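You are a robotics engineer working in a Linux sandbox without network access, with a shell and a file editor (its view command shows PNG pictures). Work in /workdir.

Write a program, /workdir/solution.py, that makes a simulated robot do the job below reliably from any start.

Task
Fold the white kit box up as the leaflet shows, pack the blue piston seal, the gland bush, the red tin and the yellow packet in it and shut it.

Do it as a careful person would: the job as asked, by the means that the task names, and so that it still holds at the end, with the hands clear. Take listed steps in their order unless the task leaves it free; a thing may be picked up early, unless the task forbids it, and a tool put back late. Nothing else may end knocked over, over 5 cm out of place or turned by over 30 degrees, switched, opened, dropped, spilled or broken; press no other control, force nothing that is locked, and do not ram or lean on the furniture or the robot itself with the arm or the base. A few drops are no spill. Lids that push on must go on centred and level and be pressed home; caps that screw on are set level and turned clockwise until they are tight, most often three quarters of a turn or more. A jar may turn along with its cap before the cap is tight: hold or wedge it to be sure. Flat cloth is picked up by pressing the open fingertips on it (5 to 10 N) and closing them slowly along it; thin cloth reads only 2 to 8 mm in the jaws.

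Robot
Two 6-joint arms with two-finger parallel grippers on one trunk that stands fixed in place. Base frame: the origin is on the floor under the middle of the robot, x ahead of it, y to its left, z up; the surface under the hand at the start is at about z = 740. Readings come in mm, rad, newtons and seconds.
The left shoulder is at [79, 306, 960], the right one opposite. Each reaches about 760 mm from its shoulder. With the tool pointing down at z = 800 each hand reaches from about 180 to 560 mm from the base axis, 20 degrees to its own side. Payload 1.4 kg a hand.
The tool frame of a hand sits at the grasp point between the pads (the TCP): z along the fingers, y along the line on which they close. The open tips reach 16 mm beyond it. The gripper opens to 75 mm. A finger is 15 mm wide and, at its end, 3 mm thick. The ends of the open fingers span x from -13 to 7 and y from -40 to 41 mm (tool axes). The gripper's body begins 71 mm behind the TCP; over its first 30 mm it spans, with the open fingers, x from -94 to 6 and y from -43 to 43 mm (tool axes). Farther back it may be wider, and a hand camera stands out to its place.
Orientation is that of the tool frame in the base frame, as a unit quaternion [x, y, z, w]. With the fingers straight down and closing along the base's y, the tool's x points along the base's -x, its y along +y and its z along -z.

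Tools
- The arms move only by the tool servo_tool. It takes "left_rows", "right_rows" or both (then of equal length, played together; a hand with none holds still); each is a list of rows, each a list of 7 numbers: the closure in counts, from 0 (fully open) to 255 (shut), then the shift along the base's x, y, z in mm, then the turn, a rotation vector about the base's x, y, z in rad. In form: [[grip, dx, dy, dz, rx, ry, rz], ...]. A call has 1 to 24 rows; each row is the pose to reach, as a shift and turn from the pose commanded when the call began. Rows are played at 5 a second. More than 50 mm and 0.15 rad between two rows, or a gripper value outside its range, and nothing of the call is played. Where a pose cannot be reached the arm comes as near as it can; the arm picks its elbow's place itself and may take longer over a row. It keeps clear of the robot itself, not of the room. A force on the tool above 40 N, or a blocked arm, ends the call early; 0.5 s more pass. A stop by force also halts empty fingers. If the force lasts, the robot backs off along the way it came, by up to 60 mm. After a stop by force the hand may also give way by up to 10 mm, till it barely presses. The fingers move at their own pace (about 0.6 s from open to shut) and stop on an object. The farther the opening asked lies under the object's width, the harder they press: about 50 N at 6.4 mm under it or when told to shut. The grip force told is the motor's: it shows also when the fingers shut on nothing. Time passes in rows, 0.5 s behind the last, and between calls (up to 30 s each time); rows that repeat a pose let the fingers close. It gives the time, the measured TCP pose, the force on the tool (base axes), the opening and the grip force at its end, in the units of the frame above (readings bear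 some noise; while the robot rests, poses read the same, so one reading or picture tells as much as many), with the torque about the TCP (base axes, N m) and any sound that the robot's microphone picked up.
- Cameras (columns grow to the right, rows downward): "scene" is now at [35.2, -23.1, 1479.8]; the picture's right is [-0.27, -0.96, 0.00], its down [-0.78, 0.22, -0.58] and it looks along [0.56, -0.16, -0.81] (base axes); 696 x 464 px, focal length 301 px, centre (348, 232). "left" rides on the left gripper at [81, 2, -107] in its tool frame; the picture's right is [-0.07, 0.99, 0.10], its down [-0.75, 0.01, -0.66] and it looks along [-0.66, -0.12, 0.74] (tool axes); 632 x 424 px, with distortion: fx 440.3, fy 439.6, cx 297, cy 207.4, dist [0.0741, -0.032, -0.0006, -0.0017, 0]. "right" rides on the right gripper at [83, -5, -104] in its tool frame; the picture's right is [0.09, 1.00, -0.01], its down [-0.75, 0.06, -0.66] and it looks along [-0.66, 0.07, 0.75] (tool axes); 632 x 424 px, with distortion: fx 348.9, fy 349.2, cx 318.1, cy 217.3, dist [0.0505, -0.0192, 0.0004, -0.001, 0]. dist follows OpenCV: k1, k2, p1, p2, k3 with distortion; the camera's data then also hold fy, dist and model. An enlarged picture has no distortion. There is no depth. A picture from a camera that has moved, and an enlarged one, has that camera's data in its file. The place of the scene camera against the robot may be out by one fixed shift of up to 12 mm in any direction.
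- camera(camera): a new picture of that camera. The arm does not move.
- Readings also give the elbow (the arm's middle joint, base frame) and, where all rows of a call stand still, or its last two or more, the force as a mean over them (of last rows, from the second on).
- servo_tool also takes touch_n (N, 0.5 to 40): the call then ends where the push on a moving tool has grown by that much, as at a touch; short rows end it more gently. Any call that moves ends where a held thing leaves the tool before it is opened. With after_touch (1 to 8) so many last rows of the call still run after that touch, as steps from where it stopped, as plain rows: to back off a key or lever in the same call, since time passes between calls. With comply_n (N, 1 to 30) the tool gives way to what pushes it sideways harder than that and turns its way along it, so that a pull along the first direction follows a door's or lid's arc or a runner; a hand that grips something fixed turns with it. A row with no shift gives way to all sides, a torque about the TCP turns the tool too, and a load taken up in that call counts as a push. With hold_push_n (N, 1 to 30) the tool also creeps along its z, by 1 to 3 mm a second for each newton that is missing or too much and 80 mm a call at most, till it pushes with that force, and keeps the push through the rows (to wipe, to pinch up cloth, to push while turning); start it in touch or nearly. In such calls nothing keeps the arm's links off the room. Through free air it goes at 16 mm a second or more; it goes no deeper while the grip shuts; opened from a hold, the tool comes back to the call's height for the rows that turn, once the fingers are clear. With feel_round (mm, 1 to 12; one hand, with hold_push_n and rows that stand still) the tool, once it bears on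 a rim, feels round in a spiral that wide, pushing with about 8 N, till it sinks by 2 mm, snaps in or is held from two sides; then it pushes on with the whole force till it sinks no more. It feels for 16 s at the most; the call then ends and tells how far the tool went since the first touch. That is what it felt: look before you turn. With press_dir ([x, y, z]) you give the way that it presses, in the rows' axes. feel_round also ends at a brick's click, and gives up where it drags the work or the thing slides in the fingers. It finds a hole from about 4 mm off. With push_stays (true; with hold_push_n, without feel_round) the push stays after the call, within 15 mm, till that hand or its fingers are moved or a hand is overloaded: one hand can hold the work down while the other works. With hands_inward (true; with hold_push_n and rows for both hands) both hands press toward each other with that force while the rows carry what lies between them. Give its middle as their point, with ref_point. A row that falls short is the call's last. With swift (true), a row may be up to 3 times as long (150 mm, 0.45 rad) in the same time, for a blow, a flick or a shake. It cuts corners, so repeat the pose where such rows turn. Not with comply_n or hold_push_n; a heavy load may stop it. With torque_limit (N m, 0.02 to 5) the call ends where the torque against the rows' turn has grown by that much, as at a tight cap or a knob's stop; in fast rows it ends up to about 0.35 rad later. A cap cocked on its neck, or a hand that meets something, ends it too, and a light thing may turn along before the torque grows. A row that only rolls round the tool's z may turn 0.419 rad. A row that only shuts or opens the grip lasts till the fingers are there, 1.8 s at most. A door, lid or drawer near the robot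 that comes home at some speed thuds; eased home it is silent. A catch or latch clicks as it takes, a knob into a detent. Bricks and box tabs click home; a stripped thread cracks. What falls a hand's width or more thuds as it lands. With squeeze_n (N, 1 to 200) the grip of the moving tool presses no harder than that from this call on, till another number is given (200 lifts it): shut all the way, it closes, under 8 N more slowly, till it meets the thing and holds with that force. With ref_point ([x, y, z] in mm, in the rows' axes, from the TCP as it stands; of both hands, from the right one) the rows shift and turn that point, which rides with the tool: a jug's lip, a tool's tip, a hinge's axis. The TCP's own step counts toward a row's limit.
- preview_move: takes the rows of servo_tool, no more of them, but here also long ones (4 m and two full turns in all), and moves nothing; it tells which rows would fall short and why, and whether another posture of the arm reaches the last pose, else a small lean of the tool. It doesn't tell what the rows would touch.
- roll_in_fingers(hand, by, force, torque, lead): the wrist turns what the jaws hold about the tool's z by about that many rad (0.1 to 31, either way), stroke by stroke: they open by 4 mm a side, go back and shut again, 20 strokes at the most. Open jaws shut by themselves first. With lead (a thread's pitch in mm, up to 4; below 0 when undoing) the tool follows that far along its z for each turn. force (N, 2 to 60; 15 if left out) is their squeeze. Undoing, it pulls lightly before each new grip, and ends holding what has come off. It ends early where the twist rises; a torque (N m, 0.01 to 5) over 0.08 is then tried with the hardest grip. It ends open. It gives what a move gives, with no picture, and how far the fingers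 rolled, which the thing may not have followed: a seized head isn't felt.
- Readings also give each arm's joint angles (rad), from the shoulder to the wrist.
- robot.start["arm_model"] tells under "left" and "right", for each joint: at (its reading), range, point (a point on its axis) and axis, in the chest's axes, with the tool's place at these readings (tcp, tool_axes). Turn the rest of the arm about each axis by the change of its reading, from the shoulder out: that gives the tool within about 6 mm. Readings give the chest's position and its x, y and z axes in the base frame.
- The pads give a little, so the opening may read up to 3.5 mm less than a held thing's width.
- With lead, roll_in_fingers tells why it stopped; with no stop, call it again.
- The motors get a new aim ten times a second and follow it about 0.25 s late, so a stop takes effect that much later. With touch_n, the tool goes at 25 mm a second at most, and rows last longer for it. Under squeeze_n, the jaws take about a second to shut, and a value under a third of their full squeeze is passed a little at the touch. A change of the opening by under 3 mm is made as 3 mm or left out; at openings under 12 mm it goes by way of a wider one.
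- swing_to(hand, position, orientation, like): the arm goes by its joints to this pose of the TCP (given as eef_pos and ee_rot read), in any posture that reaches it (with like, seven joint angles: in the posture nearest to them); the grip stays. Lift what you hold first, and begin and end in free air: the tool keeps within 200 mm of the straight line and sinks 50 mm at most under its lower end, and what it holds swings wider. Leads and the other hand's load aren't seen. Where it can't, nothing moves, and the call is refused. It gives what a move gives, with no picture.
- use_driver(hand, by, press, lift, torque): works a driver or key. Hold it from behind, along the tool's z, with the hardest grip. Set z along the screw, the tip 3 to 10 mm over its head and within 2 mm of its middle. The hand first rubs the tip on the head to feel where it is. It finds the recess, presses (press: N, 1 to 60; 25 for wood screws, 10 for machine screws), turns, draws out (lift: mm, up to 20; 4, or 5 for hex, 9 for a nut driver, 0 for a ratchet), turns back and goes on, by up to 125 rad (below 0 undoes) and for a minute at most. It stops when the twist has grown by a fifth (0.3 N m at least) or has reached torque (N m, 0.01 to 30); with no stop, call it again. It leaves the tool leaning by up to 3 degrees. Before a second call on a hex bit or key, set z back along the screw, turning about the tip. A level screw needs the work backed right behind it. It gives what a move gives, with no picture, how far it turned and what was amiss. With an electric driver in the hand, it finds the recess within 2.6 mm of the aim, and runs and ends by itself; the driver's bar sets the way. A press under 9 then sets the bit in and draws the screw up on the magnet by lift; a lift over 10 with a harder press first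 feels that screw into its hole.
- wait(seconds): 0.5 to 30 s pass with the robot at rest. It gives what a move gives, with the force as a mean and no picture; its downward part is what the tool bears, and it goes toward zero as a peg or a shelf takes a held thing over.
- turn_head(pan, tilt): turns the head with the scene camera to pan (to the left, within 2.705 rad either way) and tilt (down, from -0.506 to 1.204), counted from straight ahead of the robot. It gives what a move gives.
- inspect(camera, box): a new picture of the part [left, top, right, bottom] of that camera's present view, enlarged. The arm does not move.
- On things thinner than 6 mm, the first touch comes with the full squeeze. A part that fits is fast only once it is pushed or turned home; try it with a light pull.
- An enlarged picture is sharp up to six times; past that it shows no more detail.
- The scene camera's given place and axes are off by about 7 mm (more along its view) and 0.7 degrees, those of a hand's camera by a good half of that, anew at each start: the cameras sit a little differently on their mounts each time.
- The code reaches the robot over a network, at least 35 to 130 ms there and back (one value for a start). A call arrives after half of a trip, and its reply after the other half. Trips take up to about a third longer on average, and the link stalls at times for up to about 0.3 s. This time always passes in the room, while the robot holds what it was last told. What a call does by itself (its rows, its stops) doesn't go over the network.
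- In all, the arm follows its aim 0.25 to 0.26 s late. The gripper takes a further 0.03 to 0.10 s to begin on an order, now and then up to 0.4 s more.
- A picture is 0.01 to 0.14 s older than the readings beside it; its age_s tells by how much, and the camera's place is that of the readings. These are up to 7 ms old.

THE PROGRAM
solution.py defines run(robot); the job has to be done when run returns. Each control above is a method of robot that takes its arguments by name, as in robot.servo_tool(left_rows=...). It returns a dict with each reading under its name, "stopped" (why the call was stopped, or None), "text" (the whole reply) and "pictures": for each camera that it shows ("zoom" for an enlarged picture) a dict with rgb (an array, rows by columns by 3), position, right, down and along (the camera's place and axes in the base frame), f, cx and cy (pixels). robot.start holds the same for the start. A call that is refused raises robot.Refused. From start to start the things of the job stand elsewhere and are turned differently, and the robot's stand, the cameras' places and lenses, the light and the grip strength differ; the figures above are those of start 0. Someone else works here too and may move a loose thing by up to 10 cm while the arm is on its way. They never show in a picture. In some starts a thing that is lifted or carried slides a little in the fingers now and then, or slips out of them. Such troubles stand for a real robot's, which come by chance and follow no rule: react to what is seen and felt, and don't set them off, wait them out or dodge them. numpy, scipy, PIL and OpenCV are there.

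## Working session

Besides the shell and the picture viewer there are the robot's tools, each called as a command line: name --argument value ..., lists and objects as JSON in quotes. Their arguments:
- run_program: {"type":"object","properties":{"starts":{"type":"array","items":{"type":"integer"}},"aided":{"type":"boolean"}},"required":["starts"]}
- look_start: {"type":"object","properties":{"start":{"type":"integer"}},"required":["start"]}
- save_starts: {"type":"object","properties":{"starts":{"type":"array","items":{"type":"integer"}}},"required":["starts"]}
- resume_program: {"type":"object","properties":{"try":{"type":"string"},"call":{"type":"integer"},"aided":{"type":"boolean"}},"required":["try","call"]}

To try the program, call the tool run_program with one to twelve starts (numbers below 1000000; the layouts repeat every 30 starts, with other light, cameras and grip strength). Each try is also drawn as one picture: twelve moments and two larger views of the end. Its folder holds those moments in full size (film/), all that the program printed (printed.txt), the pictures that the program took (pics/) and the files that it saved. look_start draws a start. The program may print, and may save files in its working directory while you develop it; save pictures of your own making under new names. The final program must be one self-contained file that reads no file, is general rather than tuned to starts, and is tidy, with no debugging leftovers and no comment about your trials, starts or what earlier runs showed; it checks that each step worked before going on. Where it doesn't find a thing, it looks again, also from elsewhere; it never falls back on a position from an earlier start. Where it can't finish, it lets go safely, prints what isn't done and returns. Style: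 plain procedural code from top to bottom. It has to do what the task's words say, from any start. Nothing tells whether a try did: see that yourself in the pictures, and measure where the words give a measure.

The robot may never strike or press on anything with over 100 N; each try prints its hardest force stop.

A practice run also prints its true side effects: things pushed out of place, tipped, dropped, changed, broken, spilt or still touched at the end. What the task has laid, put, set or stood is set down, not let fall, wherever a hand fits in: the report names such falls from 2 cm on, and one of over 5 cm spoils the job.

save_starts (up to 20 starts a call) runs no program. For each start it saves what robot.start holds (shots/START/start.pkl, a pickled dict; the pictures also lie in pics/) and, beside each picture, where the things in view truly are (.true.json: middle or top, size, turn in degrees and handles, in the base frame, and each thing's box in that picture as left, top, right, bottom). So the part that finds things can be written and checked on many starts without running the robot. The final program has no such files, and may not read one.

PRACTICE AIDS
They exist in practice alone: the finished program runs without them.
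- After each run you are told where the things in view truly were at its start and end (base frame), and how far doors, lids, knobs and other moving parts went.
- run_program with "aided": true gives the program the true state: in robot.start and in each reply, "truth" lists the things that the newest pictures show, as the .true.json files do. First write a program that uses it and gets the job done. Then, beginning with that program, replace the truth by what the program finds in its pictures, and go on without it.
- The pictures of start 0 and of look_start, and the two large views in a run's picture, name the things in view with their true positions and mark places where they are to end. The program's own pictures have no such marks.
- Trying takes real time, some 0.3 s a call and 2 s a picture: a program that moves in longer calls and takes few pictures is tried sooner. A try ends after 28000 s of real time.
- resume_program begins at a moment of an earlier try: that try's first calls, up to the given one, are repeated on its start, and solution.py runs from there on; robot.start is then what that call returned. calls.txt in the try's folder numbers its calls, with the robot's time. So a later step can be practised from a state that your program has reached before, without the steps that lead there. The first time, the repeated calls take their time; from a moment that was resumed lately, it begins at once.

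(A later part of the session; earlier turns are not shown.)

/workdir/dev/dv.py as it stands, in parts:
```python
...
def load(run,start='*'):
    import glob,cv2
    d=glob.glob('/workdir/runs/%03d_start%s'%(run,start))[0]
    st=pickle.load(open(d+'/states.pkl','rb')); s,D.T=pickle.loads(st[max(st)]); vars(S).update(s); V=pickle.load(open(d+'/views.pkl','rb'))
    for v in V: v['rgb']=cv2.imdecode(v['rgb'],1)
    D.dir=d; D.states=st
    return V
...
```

```bash
cd /workdir && cat dev/parts/p6.py dev/parts/p7.py dev/parts/p9.py; cat dev/full.py; cat solution.py; ls dev
```

```text
# ---------------------------------------------------------------- folding the lid


def lid_frame(back, lid=0, wing=0, flap=0, s=1, tipped=0):
    """The motion, in the box frame, of the lid, a wing or the flap; the box may be tipped up on its front edge."""
    return about([0, -75, 0], [tipped, 0, 0]) @ about([0, 74, CARD], [back, 0, 0]) \
        @ about([0, 119.1, CARD], [lid, 0, 0]) @ about([s * 82.1, 0, CARD], [0, -s * wing, 0]) \
        @ about([0, 257.6, CARD], [flap, 0, 0])


def from_side(s, M, x, y, slant, opening, off=0, push=0, dip=0):
    """A waypoint with the jaws round a panel (moved by M) from its side."""
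    R = M[:3, :3] @ rot(rad([0, -s * dip, 0])) @ axes([-s * cs(slant), -sn(slant), 0], [0, -1, 0])
    return at(*apply(M, [s * x, y, CARD + off])), spin(S.x[2]) @ R, opening, push * along(*M[:3, 2])


def tip_box(s):
    """Take the box by its front wall, tip it up on that edge and draw it back till the lid is in reach."""
    def pose(tipped, up=0):
        M = about([0, -75, 0], [tipped, 0, 0])
        return at(*apply(M, [s * 45, -70.5, 18])) + up * Z, spin(S.x[2]) @ M[:3, :3] @ axes([-s * .35, 0, -1], [s, 0, 0])

    go(s, (*pose(0, 55), 30), pose(0), speed=20)
    go(s, *[(*pose(0), 0)] * 6, squeeze_n=20)
    lifted = pose(15, 6)
    S.x[:3] = S.lid_place
    go(s, lifted, pose(15, 6), pose(15), (*pose(15), 0, -3 * Z), speed=20)


def raise_lid(s):
    """Get a finger under the tipped box's wing, then lift the lid while the other hand pins the floor."""
    path = [from_side(s, lid_frame(-3, tipped=15), x, 195, -10, 50, 5, dip=20) for x in (150, 125, 92)]
    go(s, *rise(s, 110), (path[0][0] + 60 * Z, *path[0][1:]), *path, speed=25)
    go(s, from_side(s, lid_frame(0, tipped=15), 92, 195, -10, 20, 8, dip=15))
    tip, R = aim(-s)
    go(-s, *[(tip, R, 35)] * 3, (tip + 70 * Z, R), squeeze_n=200)
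    hold(-s, -s * 32, -15, 20, 30, 13, 70)
    go(s, *[from_side(s, lid_frame(back), 92, 195, slant, 20, 8, push, dip) for back, slant, push, dip in [
        (32, 10, 2.5, 16), (50, 20, 2.5, 10), (70, 25, 2, 4), (92, 28, 1.5, 0), (92, 28, 1.5, 0)]], speed=12)


def twist_wings(s):
    """Grip both wings and bend them up against each other."""
    def pose(k, back, wing, opening=0, x=100):
        return from_side(k, lid_frame(back, wing=wing, s=k), x, 195, 20, opening)

    go(s, from_side(s, lid_frame(62), 100, 195, 20, 20, 5), *[pose(s, 62, 0)] * 3, speed=15)
    path = [from_side(-s, lid_frame(62), x, 195, slant, 50, dip=dip) for x, slant, dip in [(160, 10, 22), (125, 14, 16), (100, 20, 0)]]
    go(-s, *rise(-s, 80), (at(-s * 170, 40, 130), path[0][1], 50), *path, *[pose(-s, 62, 0)] * 3, speed=25)
    move({k: [pose(k, 62 - wing / 8, wing) for wing in (15, 30, 45, 55)] for k in HAND})
    for bent in (s, -s):
        for steps in (np.linspace(0, 1, 6), np.linspace(1, 0, 6)):
            move({k: [pose(k, 55, 55 + u * (69 if k == bent else -24)) for u in steps] for k in HAND})
    move({k: [pose(k, 52, 58), *[pose(k, 52, 58, 25)] * 2, pose(k, 52, 58, 25, 150)] for k in HAND})


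def twist_flap(s):
    pin(-s, -s * 32, -15, 20, out=30, ahead=13, turn=70)
    path = [from_side(s, lid_frame(angle("back")), x, 278, 0, 60, dip=25) for x in (140, 100, 45)]
    go(s, (at(s * 160, 100, 190), path[0][1], 60), *path, speed=25)
    go(s, *[from_side(s, lid_frame(back), x, 278, slant, 24, 8, push, dip) for back, x, slant, push, dip in [
        (60, 45, 10, .5, 18), (75, 42, 25, .8, 8), (88, 40, 40, .8, 0), (90, 38, 48, .8, 0)]], speed=15)
    go(s, *[from_side(s, lid_frame(90), 38, 277, 48, 0)] * 3)
    go(s, *[from_side(s, lid_frame(90 - 42 * u, flap=125 * u), 38, 277, 48, 0) for u in np.linspace(0, 1, 9)])
    go(s, *[from_side(s, lid_frame(50, flap=flap), 38, y, 48, opening) for flap, y, opening in [
        (100, 277, 0), (75, 277, 0), (75, 277, 25), (75, 277, 25), (75, 325, 25)]])
    go(s, (aim(s)[0] + along(s * 120, -30, 0), aim(s)[1]), (at(s * 200, 60, 170), tool([-s * .5, 0, -1])))


def on_lid(s, back, off=2):
    return at(*apply(lid_frame(back), [s * 20, 180, CARD + off])), tool([-s * sn(28), sn(16), -cs(28)]), 0


def lay_lid(s):
    """Press the lid down on the table; the tray rocks up behind it."""
    back = angle("back")
    go(s, *rise(s, 150), (at(s * 100, 60, 170), *on_lid(s, 0)[1:]), on_lid(s, back, 70), on_lid(s, back, 25),
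       *[on_lid(s, b) for b in np.linspace(back + 3, 0, 5)], (*on_lid(s, 0), -15 * Z), speed=15, ramp=5)
    S.x[ROCK] = back


def let_lid_up(s):
    back = angle("back")
    go(s, *[on_lid(s, b) for b in np.linspace(0, back + 3, 5)], on_lid(s, back, 70),
       (at(s * 160, 100, 170), on_lid(s, 0)[1]), speed=15, ramp=5)


def fold_wing(s):
    R = tool([-s * sn(32), sn(20), -cs(32)])
    go(s, *rise(s, 150), (at(s * 160, 160, 150), R, 0), *[(at(s * x, 200, z), R) for x, z in [(145, 30), (140, 16), (125, 16), (108, 16)]])
    crank(s, 82.1, 200, 26, 42, R, 15)
    go(s, (at(s * 160, 160, 120), R), (at(s * 170, 90, 110), tool([-s * .2, 0, -1], [s * .5, -1, 0]), 75))


def set_tray_down(s):
    def pose(rock, z=4):
        return at(*apply(about([0, 74, 0], [-rock, 0, 0]), [s * 20, 15, z])), R, 0

    R, rock = tool([-s * sn(20), 0, -cs(20)], [s * sn(30), -cs(30), 0]), S.x[ROCK]
    go(s, *rise(s, 150), (pose(rock)[0] + 110 * Z, R, 0), pose(rock, 20), speed=25)
    go(s, *[pose(a) for a in np.linspace(rock, 0, 5)], (*pose(0), -8 * Z), speed=6)


# ---------------------------------------------------------------- packing and shutting

SPOTS = {"blue piston seal": (35, 30), "gland bush": (-36, 30), "red tin": (36, -28), "yellow packet": (-37, -28)}


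def see_packed():
    """Where each part that the tray holds lies in it."""
    xy = np.stack(np.meshgrid(np.arange(-76, 77, 1.5), np.arange(-58, 64, 1.5)), -1)
    rgb, shows = plan_view(take(0, np.vstack(outlines(S.x)[:3])), placed(S.x[:3], xy), 18)
    rgb = cv2.GaussianBlur(rgb, (0, 0), 1) + 1
    R, G, B = np.moveaxis(rgb / np.median(rgb / rgb.mean(2, keepdims=True), (0, 1)), 2, 0)
    hue, coloured = deg(np.arctan2(1.73 * (G - B), 2 * R - G - B)), shows & (abs(np.log((R + 12) / (B + 12))) > .4)
    nearest = np.argmin([abs(wrap(hue - usual[0])) for usual, _ in PARTS.values()], 0)
    masks = [morph(coloured & (nearest == k), cv2.MORPH_OPEN, 1) for k in range(len(PARTS))]
    return {name: xy[mask].mean(0) for name, mask in zip(PARTS, masks) if mask.sum() * 1.5 ** 2 > 350}


def free_spot(name):
    """The part's corner of the tray or, if another part has come to lie there, the freest place near a corner."""
    spots = np.array([np.add(spot, (x, y)) for spot in SPOTS.values() for x in (-6, 0, 6) for y in (-6, 0, 6)])
    crowding = sum(np.maximum(50 - norm(spots - place, axis=1), 0) for place in S.packed.values())
    return spots[np.argmin(8 * crowding + norm(spots - SPOTS[name], axis=1))]


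def carry_in(name):
    """Take a part from the table and set it down in the tray."""
    s, (x, y) = hand_for(name), free_spot(name)
    lean = 15 * (y > 0)
    stand_back(-s)
    look_closely(s, name)
    if approach(s, name, S.parts[name], [lean], long_side(name), 100) is None:
        set_aside(name, work_room(S.x))
        look_closely(s, name)
    R = approach(s, name, S.parts[name], [lean], long_side(name))
    if R is None:
        raise Stuck(f"the {name} is out of reach")
    pick(s, name, R)
    go(s, *rise(s, 42), speed=20)
    travel(s, at(s * 185, -10, 48), upright(S.x[2] + 90, lean), speed=30)
    check_grip(s, name)
    look()
    put(s, name, at(x, y, 11), upright(S.x[2] + 90, lean), 70)
    go(s, (at(s * 185, -10, 80), aim(s)[1]))


def shut_lid(s):
    """Swing the lid over with open jaws round its front corner, tuck the flap in and press it home."""
    def pose(back, lid, y, lean, opening, push=(0, 0), shift=(0, 0)):
        R = spin(S.x[2]) @ rot(rad([lean, 0, 0])) @ axes([-s * sn(36), 0, -cs(36)], [s, 0, 0])
        tip = apply(lid_frame(back, lid), [s * 20, y, 0]) + [0, *shift] - opening / 2 * np.array([0, cs(lean), sn(lean)])
        return at(*tip), R, opening, along(0, *push)

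    back, R = angle("back"), tool([s * sn(40), 0, -cs(40)], [s, -.45, 0])
    go(-s, *rise(-s, 120), (at(-s * 150, -70, 120), R, 0), *[(at(-s * 70, -70, z), R) for z in (90, 58, 47)],
       (at(-s * 70, -70, 47), R, 0, -14 * Z), speed=25)
    go(s, *rise(s, 190), pose(back, 0, 258, 15, 65, shift=(15, 60)), pose(back, 0, 258, 10, 65, shift=(15, -20)), speed=25)
    for step in [(55, 0, 258, 5, 65, (-.5, 0), (0, -20)), (75, 0, 258, 0, 65, (-.7, 0), (0, -20)),
                 (90, 3, 236, 0, 65, (-1, 0)), (90, 20, 236, 0, 65, (-1.5, -1.5)), (90, 40, 236, 0, 65, (-.5, -1.5)),
                 (90, 62, 236, 0, 65, (0, -1.3))]:
        go(s, pose(*step), speed=12)
    go(-s, aim(-s), (at(-s * 90, -70, 70), R), (at(-s * 170, -50, 110), R), speed=20, ramp=5)
    R = tool([s * sn(35), -.1, -cs(35)], [-s, 0, 0])
    stop = at(s * 20, 83, 32)
    go(-s, (at(-s * 160, 115, 110), R), (at(-s * 40, 115, 70), R), (at(s * 20, 110, 32), R), (stop, R), speed=25)
    for lid, y, lean, opening, push in [
            (62, 232, 0, 48, (0, -1.3)), (64, 220, 2, 48, (3, -1.3)), (66, 208, 4, 48, (8, -1.3)),
            (74, 208, 12, 48, (8, -2)), (81, 208, 19, 48, (8, -2.5)), (81, 212, 14, 48, (0, -2.5)), (83, 212, 0, 65, (0, -4))]:
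        move({s: [pose(90, lid, y, lean, opening, push)], -s: [(stop, R, 0, along(0, -push[0], 0))]}, speed=6)
    for force in (8, 16):
        move({s: [pose(90, 90, 212, -3, 65, (0, -force))] * 2, -s: [(stop, R, 0, along(0, -force / 3, 0))]}, speed=6)
    go(-s, (at(s * 20, 110, 32), R), (at(-s * 160, 115, 150), R))
    go(s, *rise(s, 130))

# ---------------------------------------------------------------- the job


def begin(robot):
    S.robot, S.reply, S.clicks = robot, robot.start, 0
    S.model = {s: arm_model(robot.start, s) for s in HAND}
    S.x, S.cov = np.zeros(len(SPREAD)), np.diag(SPREAD ** 2)
    S.x[2], S.x[TABLE] = -90, 740
    S.arm, S.mount, S.parts, S.held, S.packed = {}, {}, {}, {}, {}
    for s in HAND:
        p, R = read_pose(s)
        picture = robot.start["pictures"][HAND[s]]
        S.arm[s] = dict(q=read_joints(s), lag=np.zeros(6), gap=75, push=0 * Z, command=(p, R))
        S.mount[s] = (picture["position"] - p) @ R, R.T @ picture_axes(picture)


def run(robot):
    begin(robot)
    left_to_do = ["fold the box", *[f"pack the {name}" for name in SPOTS], "shut the box"]
    try:
        survey()
        make_room()
        calibrate()
        fold_box()
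        left_to_do.pop(0)
        for name in SPOTS:
            pack(name)
            left_to_do.pop(0)
        shut_box(-1)
        print("The box is folded, packed and shut.")
    except (Stuck, robot.Refused) as trouble:
        print(f"Gave up because {trouble}. Not done: {', '.join(left_to_do)}.")
        let_go()
    attempt(clear_view, -1, 1)
import sys; sys.path.insert(0,'/workdir/dev')
import sol,dv
from dv import *
def run(robot): main(robot,go)
def go():
    table_hooks(); fold_hooks(); lift_hooks(); sol.run(S.robot)
import sys; sys.path.insert(0,'/workdir/dev')
import sol,dv,time
from dv import *
def run(robot): main(robot,go,('075_start18',164))
def go():
    fold_hooks(); lift_hooks(); S.packed={}
    sol.put_front_up(-1); sol.lock_front(-1)
H.npy
__pycache__
build.py
bx.py
col.py
dr.py
dry.py
dv.py
ed.py
full.py
hh.py
hs.py
kin.py
lay.py
lg.py
mo.py
mont.py
old_roll.txt
opt.py
parts
rl.py
shape.py
sol.py
st.py
v.py
vis0.py
vv.py
```

```bash
cd /workdir && cat dev/dv.py dev/hh.py dev/lg.py dev/ed.py; sed -n 1,200p dev/parts/p3.py
```

```text
"""dev wrapper: logging, truth, state dumps"""
import sys,pickle,time,traceback,copy,os
import numpy as np
import sol
from sol import S
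np.set_printoptions(precision=1,suppress=True,linewidth=220)
class D: n=0; T={}; fresh={}; views=[]; states={}; f=None; dry=False; last={}; pics=[]; hist=[]
SH={'left side':('side',-1),'right side':('side',1),'left front ear':('front ear',-1),'right front ear':('front ear',1),'left back ear':('back ear',-1),'right back ear':('back ear',1),'front wall':'front','wall top':'top','inner wall':'inner','back wall':'back','lid':'lid','left lid wing':('wing',-1),'right lid wing':('wing',1),'lid flap':'flap'}
AB=dict(zip(SH,'L R LF RF LB RB F T I B Lid LW RW Fl'.split()))
def log(*a): print(*a,file=D.f,flush=True)
def truth(r):
    for t in r.get('truth',[]): k=t['name'].replace('white kit box','').strip(); D.T[k]=t; D.fresh[k]=D.n
def dump(): return pickle.dumps(({k:(light(v) if k=='overview' else v) for k,v in vars(S).items() if k!='robot'},D.T))
def light(v): return {k:x for k,x in v.items() if k!='channels' and not isinstance(k,tuple)}
class Rob:
    def __init__(s,r): s.r=r; s.start=r.start; s.Refused=getattr(r,'Refused',Exception)
    def __getattr__(s,name):
        def f(**k):
            D.n+=1; r=getattr(s.r,name)(**k); truth(r)
            if r['stopped']: log('STOP',D.n,r['stopped'][:110])
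            if name=='preview_move':
                if 'every row' not in r['text']: log('SHORT',D.n,[x.name for x in traceback.extract_stack() if x.filename.endswith('sol.py') and x.name not in('go','move','call')][-1:],r['text'][0],r['text'].split('(',1)[-1][:90])
            elif name not in('camera','inspect'):
                D.hist.append((D.n,[x.name for x in traceback.extract_stack() if x.filename.endswith(('sol.py','solution.py'))][1:-2],{a:b for a,b in r.items() if a not in('pictures','text')}))
                for l in r['text'].split('\n'):
                    if l and not l.startswith(('stopped','t:','left_','right_','chest','head','left joints allow','stops so far','right joints allow')): log('NOTE',D.n,l[:160])
            return r
        return f
def tr():
    if '' not in D.T: return ''
    b=D.T['']; return '%s %s'%([int(round(x)) for x in b['centre'][:2]+[b['yaw'],b['tilt']]],' '.join('%s%d'%(a,round(D.T[k]['now'])) for k,a in AB.items() if k in D.T and abs(D.T[k]['now']-D.last.get(k,0))>1.5 and not D.last.update({k:D.T[k]['now']})))
def show(tag,hs=()):
    log(D.n,tag,'t%.0f'%S.reply['t'],tr(),*['| %s e%s F%s g%.0f'%(sol.HAND[s][0],((sol.tip_now(s)-sol.aim(s)[0])@sol.spin(S.x[2])).round().astype(int),(sol.push_now(s)@sol.spin(S.x[2])).round().astype(int),sol.gap(s)) for s in hs])
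def hook(name,after=None,before=None):
    f=getattr(sol,name)
    def g(*a,**k):
        if before: before(*a,**k)
        r=f(*a,**k)
        if after: after(r,*a,**k)
        return r
    g.__name__=f.__name__; setattr(sol,name,g)
def keep(v,*a,**k):
    import cv2
    D.views.append(dict(light(v),rgb=cv2.imencode('.png',v['rgb'])[1],n=D.n,x=S.x.copy(),T=copy.deepcopy(D.T))); v['rec']=D.views[-1]
def fitted(r,views,*a,**k):
    for v in views:
        if 'rec' in v: v['rec'].update(fit=r[0].copy(),share=r[2])
    D.share=r[2]
def mark(*a,**k):
    o=getattr(S,'overview',None)
    if o: o.pop('rec',0)
    D.states.setdefault(D.n,dump())
def main(robot,go,state=None):
    D.f=open('log.txt','w'); t=time.time(); R=Rob(robot)
    hook('take',keep); hook('refine',fitted)
    if state:
        D.n=state[1]; s,D.T=pickle.loads(pickle.load(open(f'/workdir/runs/{state[0]}/states.pkl','rb'))[state[1]]); vars(S).update(s); S.robot=R
    else: sol.begin(R)
    truth(robot.start)
    try: go()
    except sol.Stuck as e: log('STUCK',e,[x.name for x in traceback.extract_tb(e.__traceback__) if x.name!='g'][2:])
    except Exception: log(traceback.format_exc())
    finally:
        mark(); show('end real%.0f'%(time.time()-t))
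        for k in ('views','states','hist'): pickle.dump(getattr(D,k),open(k+'.pkl','wb'))
def load(run,start='*'):
    import glob,cv2
    d=glob.glob('/workdir/runs/%03d_start%s'%(run,start))[0]
    st=pickle.load(open(d+'/states.pkl','rb')); s,D.T=pickle.loads(st[max(st)]); vars(S).update(s); V=pickle.load(open(d+'/views.pkl','rb'))
    for v in V: v['rgb']=cv2.imdecode(v['rgb'],1)
    D.dir=d; D.states=st
    return V
def draw(v,x=None):
    import cv2
    x=v.get('fit',v['x']) if x is None else x; im=v['rgb'].copy(); eye,R=sol.camera_pose(v,x); k,P,n,c=sol.visible_edges(v,x,eye,R)
    for u,cr in zip(sol.project(v,eye,R,P),sol.EDGES[k,5]): cv2.circle(im,(int(u[0]+.5),int(u[1]+.5)),1,(0,0,255) if cr else (255,0,0),-1)
    return im
def tp(name):
    t=D.T.get(name); return np.array(t['centre'][:2]+[t['yaw']]) if t else np.zeros(3)
def gauge():
    b=D.T.get(''); return S.x[:4]-(b['centre'][:2]+[b['yaw'],b['foot_top_z'][0]]) if b else S.x[:4]
def table_hooks():
    hook('steady',lambda r,v:None if r else log(D.n,'unsteady',v['side'],'%.2f'%D.share))
    hook('see_blank',lambda r:log(D.n,'blank %.2f'%D.share,S.x[:3]))
    hook('find_parts',lambda r,n:log(D.n,'place',S.place,[(k[0],(S.parts[k][:2]-tp(k)[:2]).round().tolist(),round(S.parts[k][-1],1).item()) for k in n]))
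    hook('look_closely',lambda r,s,k:log(D.n,'close',k[0],S.parts[k][:2]-D.p[:2],S.parts[k][2:].round(2).tolist()),lambda s,k:setattr(D,'p',S.parts[k].copy()))
    hook('pick',lambda r,s,*a:show('pick',[s]))
    hook('put',lambda r,s,k,*a:log(D.n,'put',S.parts[k],tp(k)))
    hook('slide',lambda r,g,e:log(D.n,'slide',e and e[1],g[-1]))
    for n in ('make_room','calibrate'): hook(n,lambda r,n=n:(mark(),log(D.n,n,'t%.0f'%S.reply['t'],gauge())))
def look_after(r,*ch,**k):
    out=[]; bad=False; names=[c[0] for c in ch]
    for t,nm in SH.items():
        e=sol.angle(nm)
        if t in D.T and D.n-D.fresh.get(t,0)<3:
            v=D.T[t]['now']
            if nm in names or abs(e-v)>6: out.append('%s%d/%d'%(AB[t],round(e),round(v)))
            if D.fix and abs(e-v)>12: S.x[sol.FOLD[nm]]=v; out[-1]+='!'
        elif nm in names: out.append('%s%d/?'%(AB[t],round(e)))
    log(D.n,'look t%.0f %.2f'%(S.reply['t'],D.share),gauge()[:3],*out,*(['rock%d/%d'%(S.x[4],D.T['']['tilt'])] if S.x[4] or D.T.get('',{}).get('tilt') else [])); mark()
D.fix=False
def fold_hooks():
    hook('look',look_after); sol.print=lambda *a:log('PRINT',*a)
    for n in ('crease_top','roll_front','tip_box','raise_lid','twist_wings','twist_flap','shut_lid'): hook(n,lambda r,s,*a,n=n:show(n,[s]))
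D.looks=[]
_fh=fold_hooks
def fold_hooks():
    _fh(); hook('look',None,lambda *a,**k:(D.looks.append((D.n,a,k,S.x.copy())),pickle.dump(D.looks,open('looks.pkl','wb'))))
def lift_hooks():
    o=[]
    def rec(r,s,*p,**k):
        if len(p[-1])>3 and p[-1][2]==44: o.append('/'.join('%.0f'%D.T[n]['now'] for n in D.w if n in D.T))
    def pre(s,crease,*a): D.w=['front wall','wall top','inner wall'] if crease[1] else [sol.HAND[s]+' side']; o.clear()
    hook('go',rec); hook('lift_edge',lambda r,*a:log('LIFT',a[-1],*o[2:]),pre)
"""hh.py run start a b : readings of calls a..b in box frame (or base with -b)"""
import sys,pickle; sys.path.insert(0,'/workdir/dev')
import dv,sol,numpy as np
from sol import *
a=sys.argv[1:]; dv.load(int(a[0]),a[1]); lo,hi=int(a[2]),int(a[3])
ks=[k for k in dv.D.states if k<=lo]
if ks: vars(S).update(pickle.loads(dv.D.states[max(ks)])[0])
for n,st,r in pickle.load(open(dv.D.dir+'/hist.pkl','rb')):
    dv.truth(r); t=dv.tr()
    if lo<=n<=hi:
        ks=[k for k in dv.D.states if k<n]
        if ks: vars(S).update(pickle.loads(dv.D.states[max(ks)])[0])
        S.reply=r; o=[]
        for s in HAND:
            if '-'+HAND[-s][0] in a: continue
            tip,R,_=true_pose(s,read_joints(s)); F=np.array(r[HAND[s]+'_wrist_force'])
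            if '-b' in a: tip=tip-S.x[3]*Z
            else: tip=(tip-at(0,0,0))@spin(S.x[2]); F=F@spin(S.x[2])
            o.append('%s%s F%s g%.0f'%(HAND[s][0],tip.round().astype(int),F.round().astype(int),gap(s))+(' h%.0f ty%.1f'%(bearing_of(-R[:,0]),deg(R[2,1])) if '-b' in a else '')+(' q%s'%deg(read_joints(s)).round().astype(int) if '-q' in a else ''))
        print(n,[x for x in st if x not in('go','move','attempt')][-1:][0] if st else '',*o,t)
"""compact logs: lg.py run [starts] ; one line a start, anomalies only"""
import sys,glob,re
FULL='-f' in sys.argv; sys.argv=[a for a in sys.argv if a!='-f']
run=int(sys.argv[1]); ds=[f'/workdir/runs/{run:03d}_start{n}' for n in sys.argv[2:]] or sorted(glob.glob(f'/workdir/runs/{run:03d}_start*'))
for d in ds:
    o=[]; prev=[]
    for l in open(d+'/log.txt').read().split('\n'):
        w=l.split()
        if not w: continue
        sq=lambda t:re.sub(r'\[ ','[',re.sub(r'\s+',' ',re.sub(r'(\d)\.\d?(?=[ \]])',r'\1',t)))
        if w[0]=='STOP' and 'left the tool' in l: o.append(w[1]+'lt')
        elif 'click' in l and w[0]=='NOTE': o.append('click'*l.count('click'))
        elif len(w)>1 and w[1]=='look':
            rest=l.split(']',1)[1].split(); rest=[re.sub(r'(-?\d+)/(-?\d+)',lambda m:m.group(2) if abs(int(m.group(1))-int(m.group(2)))<7 else m.group(0),x) for x in rest]
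            rest=[x for x in rest if x not in prev or '/' not in x]; prev=l.split()
            if rest: o.append(w[0]+':'+' '.join(rest)+(' '+w[3] if float(w[3])<.58 else ''))
        elif len(w)>1 and w[1] in('close','put','calibrate','make_room'): pass
        elif w[0]=='LIFT': o.append('^'+str(max(int(x.split('/')[0]) for x in w[2:])))
        elif len(w)>1 and w[1]=='pick': o.append('pick'+w[-1])
        elif len(w)>1 and w[1]=='blank': o.append(sq('='+l[l.index('['):]))
        elif len(w)>1 and w[1] in('slide','place'): o.append(sq(l[l.index(' ')+1:l.index(']')+1]).replace('slide None','D').replace('slide','T'))
        elif len(w)>1 and w[1] in('crease_top','roll_front','tip_box','raise_lid','twist_wings','twist_flap','shut_lid','end'): o.append(re.sub(r' (L|R|LF|RF|LB|RB)(8[6-9]|9[0-2])\b','',sq(l.split('|')[0])).replace(',','').strip())
        elif w[0]=='PRINT' and 'stopped in row' in l: o.append(w[1])
        else: o.append('\n  '+l.split('(the readings')[0].split('Not done')[0][:150]+'\n ')
    o=[x for i,x in enumerate(o) if not(x.startswith(('\n','place','=')) and x in o[:i]) and not('SHORT' in x and 'SHORT' in o[i-1])]
    if not FULL: o=[x[0] if x[:2] in('D ','T ') else x for x in o if x[0]!='=']
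    print('==',d.split('_')[-1],'; '.join(o))
import glob,re
def files(): return sorted(glob.glob('/workdir/dev/parts/p*.py'))
def sub(a,b):
    hit=[f for f in files() if a in open(f).read()]
    assert len(hit)==1 and open(hit[0]).read().count(a)==1,('not unique',a,hit)
    s=open(hit[0]).read(); open(hit[0],'w').write(s.replace(a,b)); build()
def put(text,after=None):
    """replace the def of the same name (or the def named in after with itself + text); text '' with after deletes"""
    text=text.strip('\n'); name=after or re.match(r'def (\w+)',text).group(1)
    for f in files():
        s=open(f).read(); m=re.search(r'^def %s\(.*?(?=\n\n\n|\n*\Z)'%name,s,re.S|re.M)
        if m:
            new=s[:m.start()-3]+s[m.end():] if not text else s[:m.end()]+'\n\n\n'+text+s[m.end():] if after else s[:m.start()]+text+s[m.end():]
            open(f,'w').write(new); return build()
    raise KeyError(name)
def build(): exec(open('/workdir/dev/build.py').read())
if __name__=='__main__':
    import sys; s=open('/workdir/dev/sol.py').read()
    for n in sys.argv[1:]: print(re.search(r'^def %s\(.*?(?=\n\n\n|\n*\Z)'%n,s,re.S|re.M).group(0))

# ---------------------------------------------------------------- getting to know the robot and the table


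def upright(heading, lean=0):
    """Tool axes pointing down, leaning toward the heading, with the camera looking that way."""
    return spin(heading) @ axes([sn(lean), 0, -cs(lean)], [-1, 0, 0])


def above(x, y, height):
    return np.array([x, y, S.x[TABLE] + height])


def clear_view(*hands):
    """Take the hands out to the sides."""
    move({s: rise(s, 170) + [(above(220, -s * 520, 220), upright(-s * 30))] for s in hands})


def stand_back(s):
    """Take a hand out of the other one's way."""
    aside = 265 + max(0, -s * S.lid_place[1])
    if -s * aim(s)[0][1] < aside:
        go(s, *rise(s, 90))
        travel(s, above(330, -s * (aside + 60), 120), upright(0))


def steady(view):
    """Take a hand's view of the box into the estimate, first seeking how the camera is truly turned."""
    s, (eye, _) = view["side"], camera_pose(view, S.x)
    wide = 9 if S.cov[ARM[s], ARM[s]][5, 5] > 3 else 3
    turns = np.stack(np.meshgrid(*[np.linspace(-wide, wide, 15)] * 3), -1).reshape(-1, 3)
    motions = np.array([about(eye, turn) for turn in turns])
    best = motions[support(view, S.x, wide * 1.2, motions).argmax()]
    P = visible_edges(view, S.x, *camera_pose(view, S.x))[1][::6]
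    if len(P) < 8:
        return False
    seen, x = project(view, *camera_pose(view, S.x), apply(best, P)), S.x
    for _ in range(3):
        u = project(view, *camera_pose(view, x), P)
        J = np.array([(project(view, *camera_pose(view, x + d), P) - u).ravel() / .01 for d in .01 * np.eye(len(x))])
        x = S.x + S.cov @ J @ np.linalg.solve(J.T @ S.cov @ J + 400 * np.eye(u.size), (seen - u).ravel() + (x - S.x) @ J)
    x, cov, share = refine([view], S.x, S.cov, (14, 10, 7, 4, 2, 1.2, 1.2), x)
    if share > .55:
        S.x, S.cov = x, cov
    return share > .55


def see_blank():
    """Find the flat blank anywhere on the table."""
    for _ in range(3):
        S.overview = take(0)
        x, _, _ = refine([S.overview], find_blank(S.overview), loosen({0: 20, 1: 20, 2: 5}), (10, 7, 5))
        view = take(0, edge_points(x, S.overview["position"])[0])
        x, cov, share = refine([view], np.r_[x[:3], S.x[3:]], loosen({0: 20, 1: 20, 2: 5}), start=x)
        if share > .6:
            S.x, S.cov = x, cov
            return
        clear_view(-1, 1)
    raise Stuck("the flat box is not to be seen")


def survey():
    """Find the blank, and learn roughly from it how the arms and the cameras are off."""
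    clear_view(-1, 1)
    call("turn_head", pan=0, tilt=1.05)
    see_blank()
    map_table(S.overview)
    S.place = choose_place()
    S.lid_place = np.array([352, S.place[1] / 2, -90])
    find_parts(PARTS)
    for x, y, height, lean in [(250, 380, 200, 10), (370, 330, 170, 0), (290, 190, 130, 0)]:
        paths = {}
        for s in HAND:
            d = at(0, 40, 0) - above(x, -s * y, 0)
            paths[s] = [(above(x, -s * y, height), upright(np.clip(bearing_of(d), -75, 75), lean))]
        move(paths)
        for s in HAND:
            if not steady(take(s)):
                see_blank()


def feel_height(s):
    """Touch the card with upright fingertips, to learn how high they truly are."""
    def height(x):
        return true_pose(s, read_joints(s), x)[0][2] - x[TABLE]

    for _ in range(2):
        R = tool(-Z, [s * .3, -1, 0])
        go(s, *[(at(s * 110, 0, z), R, 0) for z in (25, 15, 8, 3)], *[(at(s * 110, 0, 3), R, 0, -9 * Z)] * 2, speed=20)
        J = np.array([(height(S.x + d) - height(S.x)) / .01 for d in .01 * np.eye(len(S.x))])
        gain, miss = S.cov @ J / (J @ S.cov @ J + .5), 2.4 - height(S.x)
        S.x, S.cov = S.x + gain * miss, S.cov - np.outer(gain, J @ S.cov)
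        if abs(miss) < 3:
            break
    park(s)


def calibrate():
    """Look at the blank from the postures of the work to come, to learn exactly where the fingertips are."""
    park(-1, 1)
    for x, y, height, inward, ahead, camera in [(125, -90, 60, 10, 0, 125), (125, -110, 50, 22, 12, 90), (75, -40, 45, 31, 12, 25),
                                                (110, 110, 70, 50, 18, 0), (110, 170, 50, 30, 20, 0), (130, -20, 70, 0, 0, 0)]:
        move({s: [(at(s * x, y, height), tool([-s * sn(inward), sn(ahead), -cs(inward)], [s * sn(camera), -cs(camera), 0]), 75)]
              for s in HAND})
        for s in HAND:
            if not steady(take(s)):
                see_blank()
    for s in HAND:
        feel_height(s)


def fit_box(changed, hands, rocks, shift, turn, step):
    """Seek the box near where it was, standing or rocked back, and tell whether the pictures bear it out."""
    spread, start, fits = np.r_[6, 6, 3, np.zeros(len(S.x) - 3)], S.x.copy(), []
    for name, low, high in changed:
        start[FOLD[name]], spread[FOLD[name]] = (low + high) / 2, min(5, (high - low) / 8)
    P = edge_points(start, S.overview["position"])[0][(EDGES[:, 2] < 150) | (start[FOLD["back"]] > 10)]
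    views = [take(0, np.vstack([P + d * (shift + 5) for d in np.vstack([np.eye(3), -np.eye(3)])]))]
    views += [take(s) for s in hands]
    for rock in rocks:
        start[ROCK] = rock
        x = seek_pose(views, start, shift, turn, step)
        for reaches in [(6, 4, 3), (2.5, 2, 2)]:
            for fold in changed:
                x = seek_angle(views, x, *fold)
            x, _, share = refine(views, x, np.diag(spread ** 2), reaches, play=2)
        fits.append((share, x))
    share, x = max(fits, key=lambda fit: fit[0])
    x[UPRIGHT] = np.minimum(x[UPRIGHT], 93)
    if share > .5:
        S.x = x
    return share > .5


def look(*changed, hands=()):
    """See how the box lies now, and tell whether the hands could stay where they were for that.

    For each fold that may have moved much, changed holds its name and its lowest and highest angle.
    """
    if fit_box(changed, hands, [S.x[ROCK]], 24, 12, 4) or fit_box(changed, hands, [S.x[ROCK]], 128, 32, 8):
        return True
    let_go()
    clear_view(-1, 1)
    if not fit_box(changed, (), {0, angle("back")}, 160, 48, 8):
        raise Stuck("the box is not to be seen")
    return False
```

```bash
cd /workdir && tail -60 runs/082_start18/printed.txt; ls runs/082_start18; sed -n 370,400p runs/082_start18/calls.txt | cut -c1-250
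```

```text
calls.txt
film
film.png
hist.pkl
log.txt
looks.pkl
pics
printed.txt
solution.py
states.pkl
views.pkl
370 438.6 s preview_move
371 439.4 s servo_tool
372 439.5 s preview_move
373 440.3 s servo_tool
374 440.3 s preview_move
375 441.9 s servo_tool
376 441.9 s preview_move
377 442.9 s servo_tool
378 443.0 s preview_move
379 444.2 s servo_tool
380 444.3 s preview_move
381 445.3 s servo_tool
382 445.4 s preview_move
383 450.0 s servo_tool
384 450.1 s preview_move
385 452.0 s servo_tool
386 452.1 s preview_move
387 454.1 s servo_tool
388 454.2 s preview_move
389 456.2 s servo_tool
390 456.2 s preview_move
391 458.4 s servo_tool
392 458.5 s preview_move
393 459.7 s servo_tool
394 459.8 s preview_move
395 462.8 s servo_tool
396 462.9 s preview_move
397 464.8 s servo_tool
398 464.9 s inspect
399 465.0 s camera
400 466.5 s preview_move
```

```bash
cd /workdir && python3 dev/hh.py 82 18 355 398 -q; tail -22 runs/082_start18/log.txt; python3 - <<'E'
import pickle
for n,st,r in pickle.load(open('/workdir/runs/082_start18/hist.pkl','rb')):
    if n in(375,379): print(n,{k:v for k,v in r.items() if k!='truth'})
E
```

```text
355 roll_front l[ -44 -130   63] F[-1 -2  1] g0 q[ 59  26 114  11  87 -47] r[10 22 -1] F[ 2  0 28] g0 q[ 9 46 98 25 64  9] [424, -131, -104, 0] 
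357 roll_front l[-45 -96  78] F[-1 -3  0] g0 q[ 56  28 106  17  86 -50] r[10 22 -1] F[ 2  1 27] g0 q[ 9 46 98 25 64  9] [424, -131, -104, 0] F61 T32
359 roll_front l[-45 -76  82] F[-2 -3  0] g0 q[ 54  31 101  20  85 -52] r[10 22 -1] F[ 2 -1 27] g0 q[ 9 46 98 25 64  9] [424, -131, -104, 0] F73 T38 I2
361 roll_front l[-45 -57  78] F[-2 -4  1] g0 q[ 52  34  97  20  84 -53] r[10 22 -1] F[ 1  1 26] g0 q[ 9 46 98 25 64  9] [424, -131, -104, 0] F83 T44 I4
363 roll_front l[-45 -48  69] F[-1 -3  2] g15 q[ 51  37  94  21  83 -53] r[10 22 -1] F[ 1  0 27] g0 q[ 9 46 98 25 64  9] [424, -131, -104, 0] F91 T52 I6
365 roll_front l[-45 -53  54] F[-1 -2  3] g50 q[ 51  39  93  22  81 -53] r[10 22 -1] F[ 3  0 27] g0 q[ 9 46 98 25 64  9] [424, -131, -104, 0] RF92 T67 I10
367 roll_front l[-46 -59  34] F[ 0 -1  4] g56 q[ 50  43  89  26  78 -53] r[10 22 -1] F[ 2  0 27] g0 q[ 9 46 98 25 64  9] [424, -131, -104, 0] R90 RF89 F87 T97
369 roll_front l[-45 -64  22] F[1 1 4] g56 q[ 50  45  88  28  77 -52] r[10 22 -1] F[ 2  0 26] g0 q[ 9 46 98 25 64  9] [424, -131, -104, 0] I26
371 roll_front l[-46 -72  12] F[-1  0  4] g46 q[ 50  47  86  30  75 -52] r[ 9 22 -1] F[ 2  0 27] g0 q[ 9 46 99 25 64  9] [424, -131, -104, 0] F88 I51
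373 roll_front l[-52 -63   4] F[-1 -1  2] g30 q[ 49  50  82  32  75 -53] r[ 9 22 -1] F[ 3  0 28] g0 q[ 9 46 98 25 64  9] [424, -131, -104, 0] I58
375 roll_front l[-50 -69   6] F[ 0  1 -1] g22 q[ 48  51  80  36  73 -53] r[ 4 24  5] F[-1  1  2] g0 q[ 9 46 98 24 62  9] [421, -130, -103, 0] T76 I89
377 roll_front l[-50 -72   6] F[2 3 5] g14 q[ 49  51  81  36  73 -53] r[ 4 25  5] F[-1  0  1] g0 q[ 9 46 98 24 62  9] [422, -130, -104, 0] T71 I102
379 roll_front l[-50 -73   6] F[0 1 1] g8 q[ 49  50  82  35  73 -52] r[ 4 25  5] F[1 0 2] g0 q[ 9 46 98 24 62  9] [422, -130, -104, 0] I110
381 roll_front l[-49 -74   6] F[2 3 3] g9 q[ 49  50  82  35  73 -52] r[ 4 25  5] F[ 0 -1  1] g0 q[ 9 46 98 24 62  9] [422, -130, -104, 0] 
383 latch_front l[-49 -74   6] F[1 3 4] g9 q[ 49  50  82  35  73 -52] r[ 44 -32  83] F[ 0 -1  0] g0 q[ 11  16 124  20  75  26] [422, -130, -104, 1] 
385 latch_front l[-50 -75   5] F[1 3 8] g9 q[ 49  50  82  35  73 -52] r[ 44 -33  82] F[ 0 -2  1] g0 q[ 11  16 124  20  75  26] [422, -130, -104, 1] 
387 latch_front l[-50 -76   4] F[ 1  1 10] g9 q[ 49  50  82  35  73 -52] r[ 44 -33  82] F[ 0 -1  1] g0 q[ 11  16 124  20  75  26] [422, -130, -104, 0] I108
389 latch_front l[-51 -77   2] F[ 2  1 16] g9 q[ 49  50  83  35  74 -52] r[ 44 -33  82] F[ 1 -1  0] g0 q[ 11  16 124  20  75  26] [422, -130, -104, 1] T73
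391 latch_front l[-50 -75   5] F[-1  0  4] g9 q[ 49  50  82  35  73 -52] r[ 44 -33  82] F[-1 -1  1] g0 q[ 11  16 124  20  75  26] [422, -130, -104, 1] 
393 latch_front l[-47 -76   6] F[-1 -1  0] g40 q[ 49  50  83  34  73 -52] r[ 44 -33  82] F[ 0 -1  1] g0 q[ 11  16 124  20  75  26] [423, -131, -104, 0] I104
395 park l[-47 -76   7] F[-1 -1 -1] g40 q[ 49  50  83  34  73 -52] r[129  40 177] F[-1 -3 -2] g75 q[ -1  28  81  68  73 -17] [423, -131, -104, 0] 
397 look_at_front l[-132 -119   81] F[0 1 0] g75 q[ 48  38  86  55  88 -43] r[130  40 177] F[ 0 -3 -1] g75 q[ -1  28  81  68  73 -17] [423, -131, -104, 0] 
LIFT 9 1/-0/-0 3/1/1 4/3/3 5/6/5 7/8/7 8/10/9 1/-0/-0
215 look t292 0.59 [ 0.9 -1.5 -0.2] F-1/1
LIFT 12 2/0/-0 3/1/0 4/5/5 5/9/8 7/13/12 9/20/15 -0/20/-1
SHORT 234 ['lift_front'] l row 7: the arm would meet the other arm; short by 8.0 mm and 0.0 rad; no clear posture rea
242 look t308 0.55 [ 1.4 -1.4  0.3] F10/0 T0/20
LIFT 6 -0/24/2 -0/26/2 -0/34/5 2/40/7 7/44/9 11/45/9 20/47/10
266 look t323 0.53 [ 1.8 -2.1  0.2] F15/4 T0/22
LIFT 9 24/45/6
291 look t347 0.68 [ 0.8 -1.3  0.2] F19/6 T0/22
294 look t355 0.59 [ 0.9 -1.4  0.2] F19/6 T0/22
LIFT 12 66/22/1
321 look t383 0.68 [ 0.4 -1.5  0.2] F52/40 T0/22
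325 look t391 0.58 [ 0.2 -1.6  0.2] F52/40 T0/22
337 crease_top t409 [424, -132, -104, 0] L90 R87 LF90 RF90 LB89 RB89 F14 T32 | l e[-2  2 -1] F[0 0 0] g59
341 look t411 0.56 [ 1.1 -1.8  0.2] F15/14 T30/32
353 look t425 0.51 [ 0.7 -3.2  0.1] F40/42 T33/30
STOP 375 stopped in row 2 (left hand): the held thing left the tool; the commanded pose is now the measured one
STOP 379 stopped in row 2 (left hand): the held thing left the tool; the commanded pose is now the measured one
381 roll_front t445 [422, -130, -104, 0] R90 F90 T71 I110 | l e[-4 -3 -5] F[ 0  0 -3] g9
399 look t465 0.66 [ 0.3 -1.7  0.3] F90/90 T98/74 I92/104
404 look t468 0.81 [ 0.3 -1.   0.1] F90/90 T83/74 I97/104
404 end real317 t468 [423, -131, -104, 0] T74 I104
375 {'stopped': 'stopped in row 2 (left hand): the held thing left the tool; the commanded pose is now the measured one', 't': 441.9, 'left_eef_pos': [366.1, -66.2, 767.0], 'left_ee_rot': [0.772, 0.609, -0.141, 0.116], 'left_wrist_force': [1.2, -0.1, -0.7], 'left_moment': [-0.03, 0.0, 0.0], 'left_finger_gap': 22.5, 'left_gripper_force': 0.6, 'left_joint angles': [0.845, 0.89, 0.0, 1.398, 0.632, 1.278, -0.93], 'left_elbow': [209.9, 132.0, 1125.9], 'right_eef_pos': [444.4, -151.9, 759.1], 'right_ee_rot': [-0.024, 0.965, 0.255, 0.058], 'right_wrist_force': [1.0, 0.5, 2.0], 'right_moment': [0.04, -0.02, 0.01], 'right_finger_gap': 0.0, 'right_gripper_force': 43.4, 'right_joint angles': [0.161, 0.801, 0.0, 1.714, 0.426, 1.079, 0.161], 'right_elbow': [267.1, -266.8, 1144.2], "left joints allow a turn about the tool's z of": [1.047, -3.142], 'chest position': [-0.1, -0.1, 960.0], 'chest axes': [[1.0, 0.0, 0.0001], [0.0, 1.0, 0.0], [-0.0001, 0.0, 1.0]], 'head pan, tilt': [0.0, 1.051], 'stopped in row 2 (left hand)': 'the held thing left the tool; the commanded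 pose is now the measured one'}
379 {'stopped': 'stopped in row 2 (left hand): the held thing left the tool; the commanded pose is now the measured one', 't': 444.2, 'left_eef_pos': [361.4, -65.1, 767.1], 'left_ee_rot': [0.769, 0.612, -0.141, 0.117], 'left_wrist_force': [0.6, -0.1, 1.4], 'left_moment': [0.08, 0.26, 0.0], 'left_finger_gap': 8.4, 'left_gripper_force': 47.2, 'left_joint angles': [0.85, 0.874, 0.0, 1.428, 0.614, 1.278, -0.916], 'left_elbow': [207.1, 132.9, 1129.1], 'right_eef_pos': [445.4, -152.6, 759.7], 'right_ee_rot': [-0.024, 0.965, 0.255, 0.06], 'right_wrist_force': [-0.2, -1.1, 1.9], 'right_moment': [-0.01, -0.02, 0.03], 'right_finger_gap': 0.0, 'right_gripper_force': 43.0, 'right_joint angles': [0.159, 0.799, 0.0, 1.712, 0.424, 1.08, 0.162], 'right_elbow': [267.1, -266.8, 1144.2], "left joints allow a turn about the tool's z of": [1.047, -3.142], 'chest position': [-0.1, -0.1, 960.0], 'chest axes': [[1.0, 0.0, 0.0], [0.0, 1.0, 0.0], [0.0, 0.0, 1.0]], 'head pan, tilt': [0.0, 1.051], 'stopped in row 2 (left hand)': 'the held thing left the tool; the commanded pose is now the measured one'}
```

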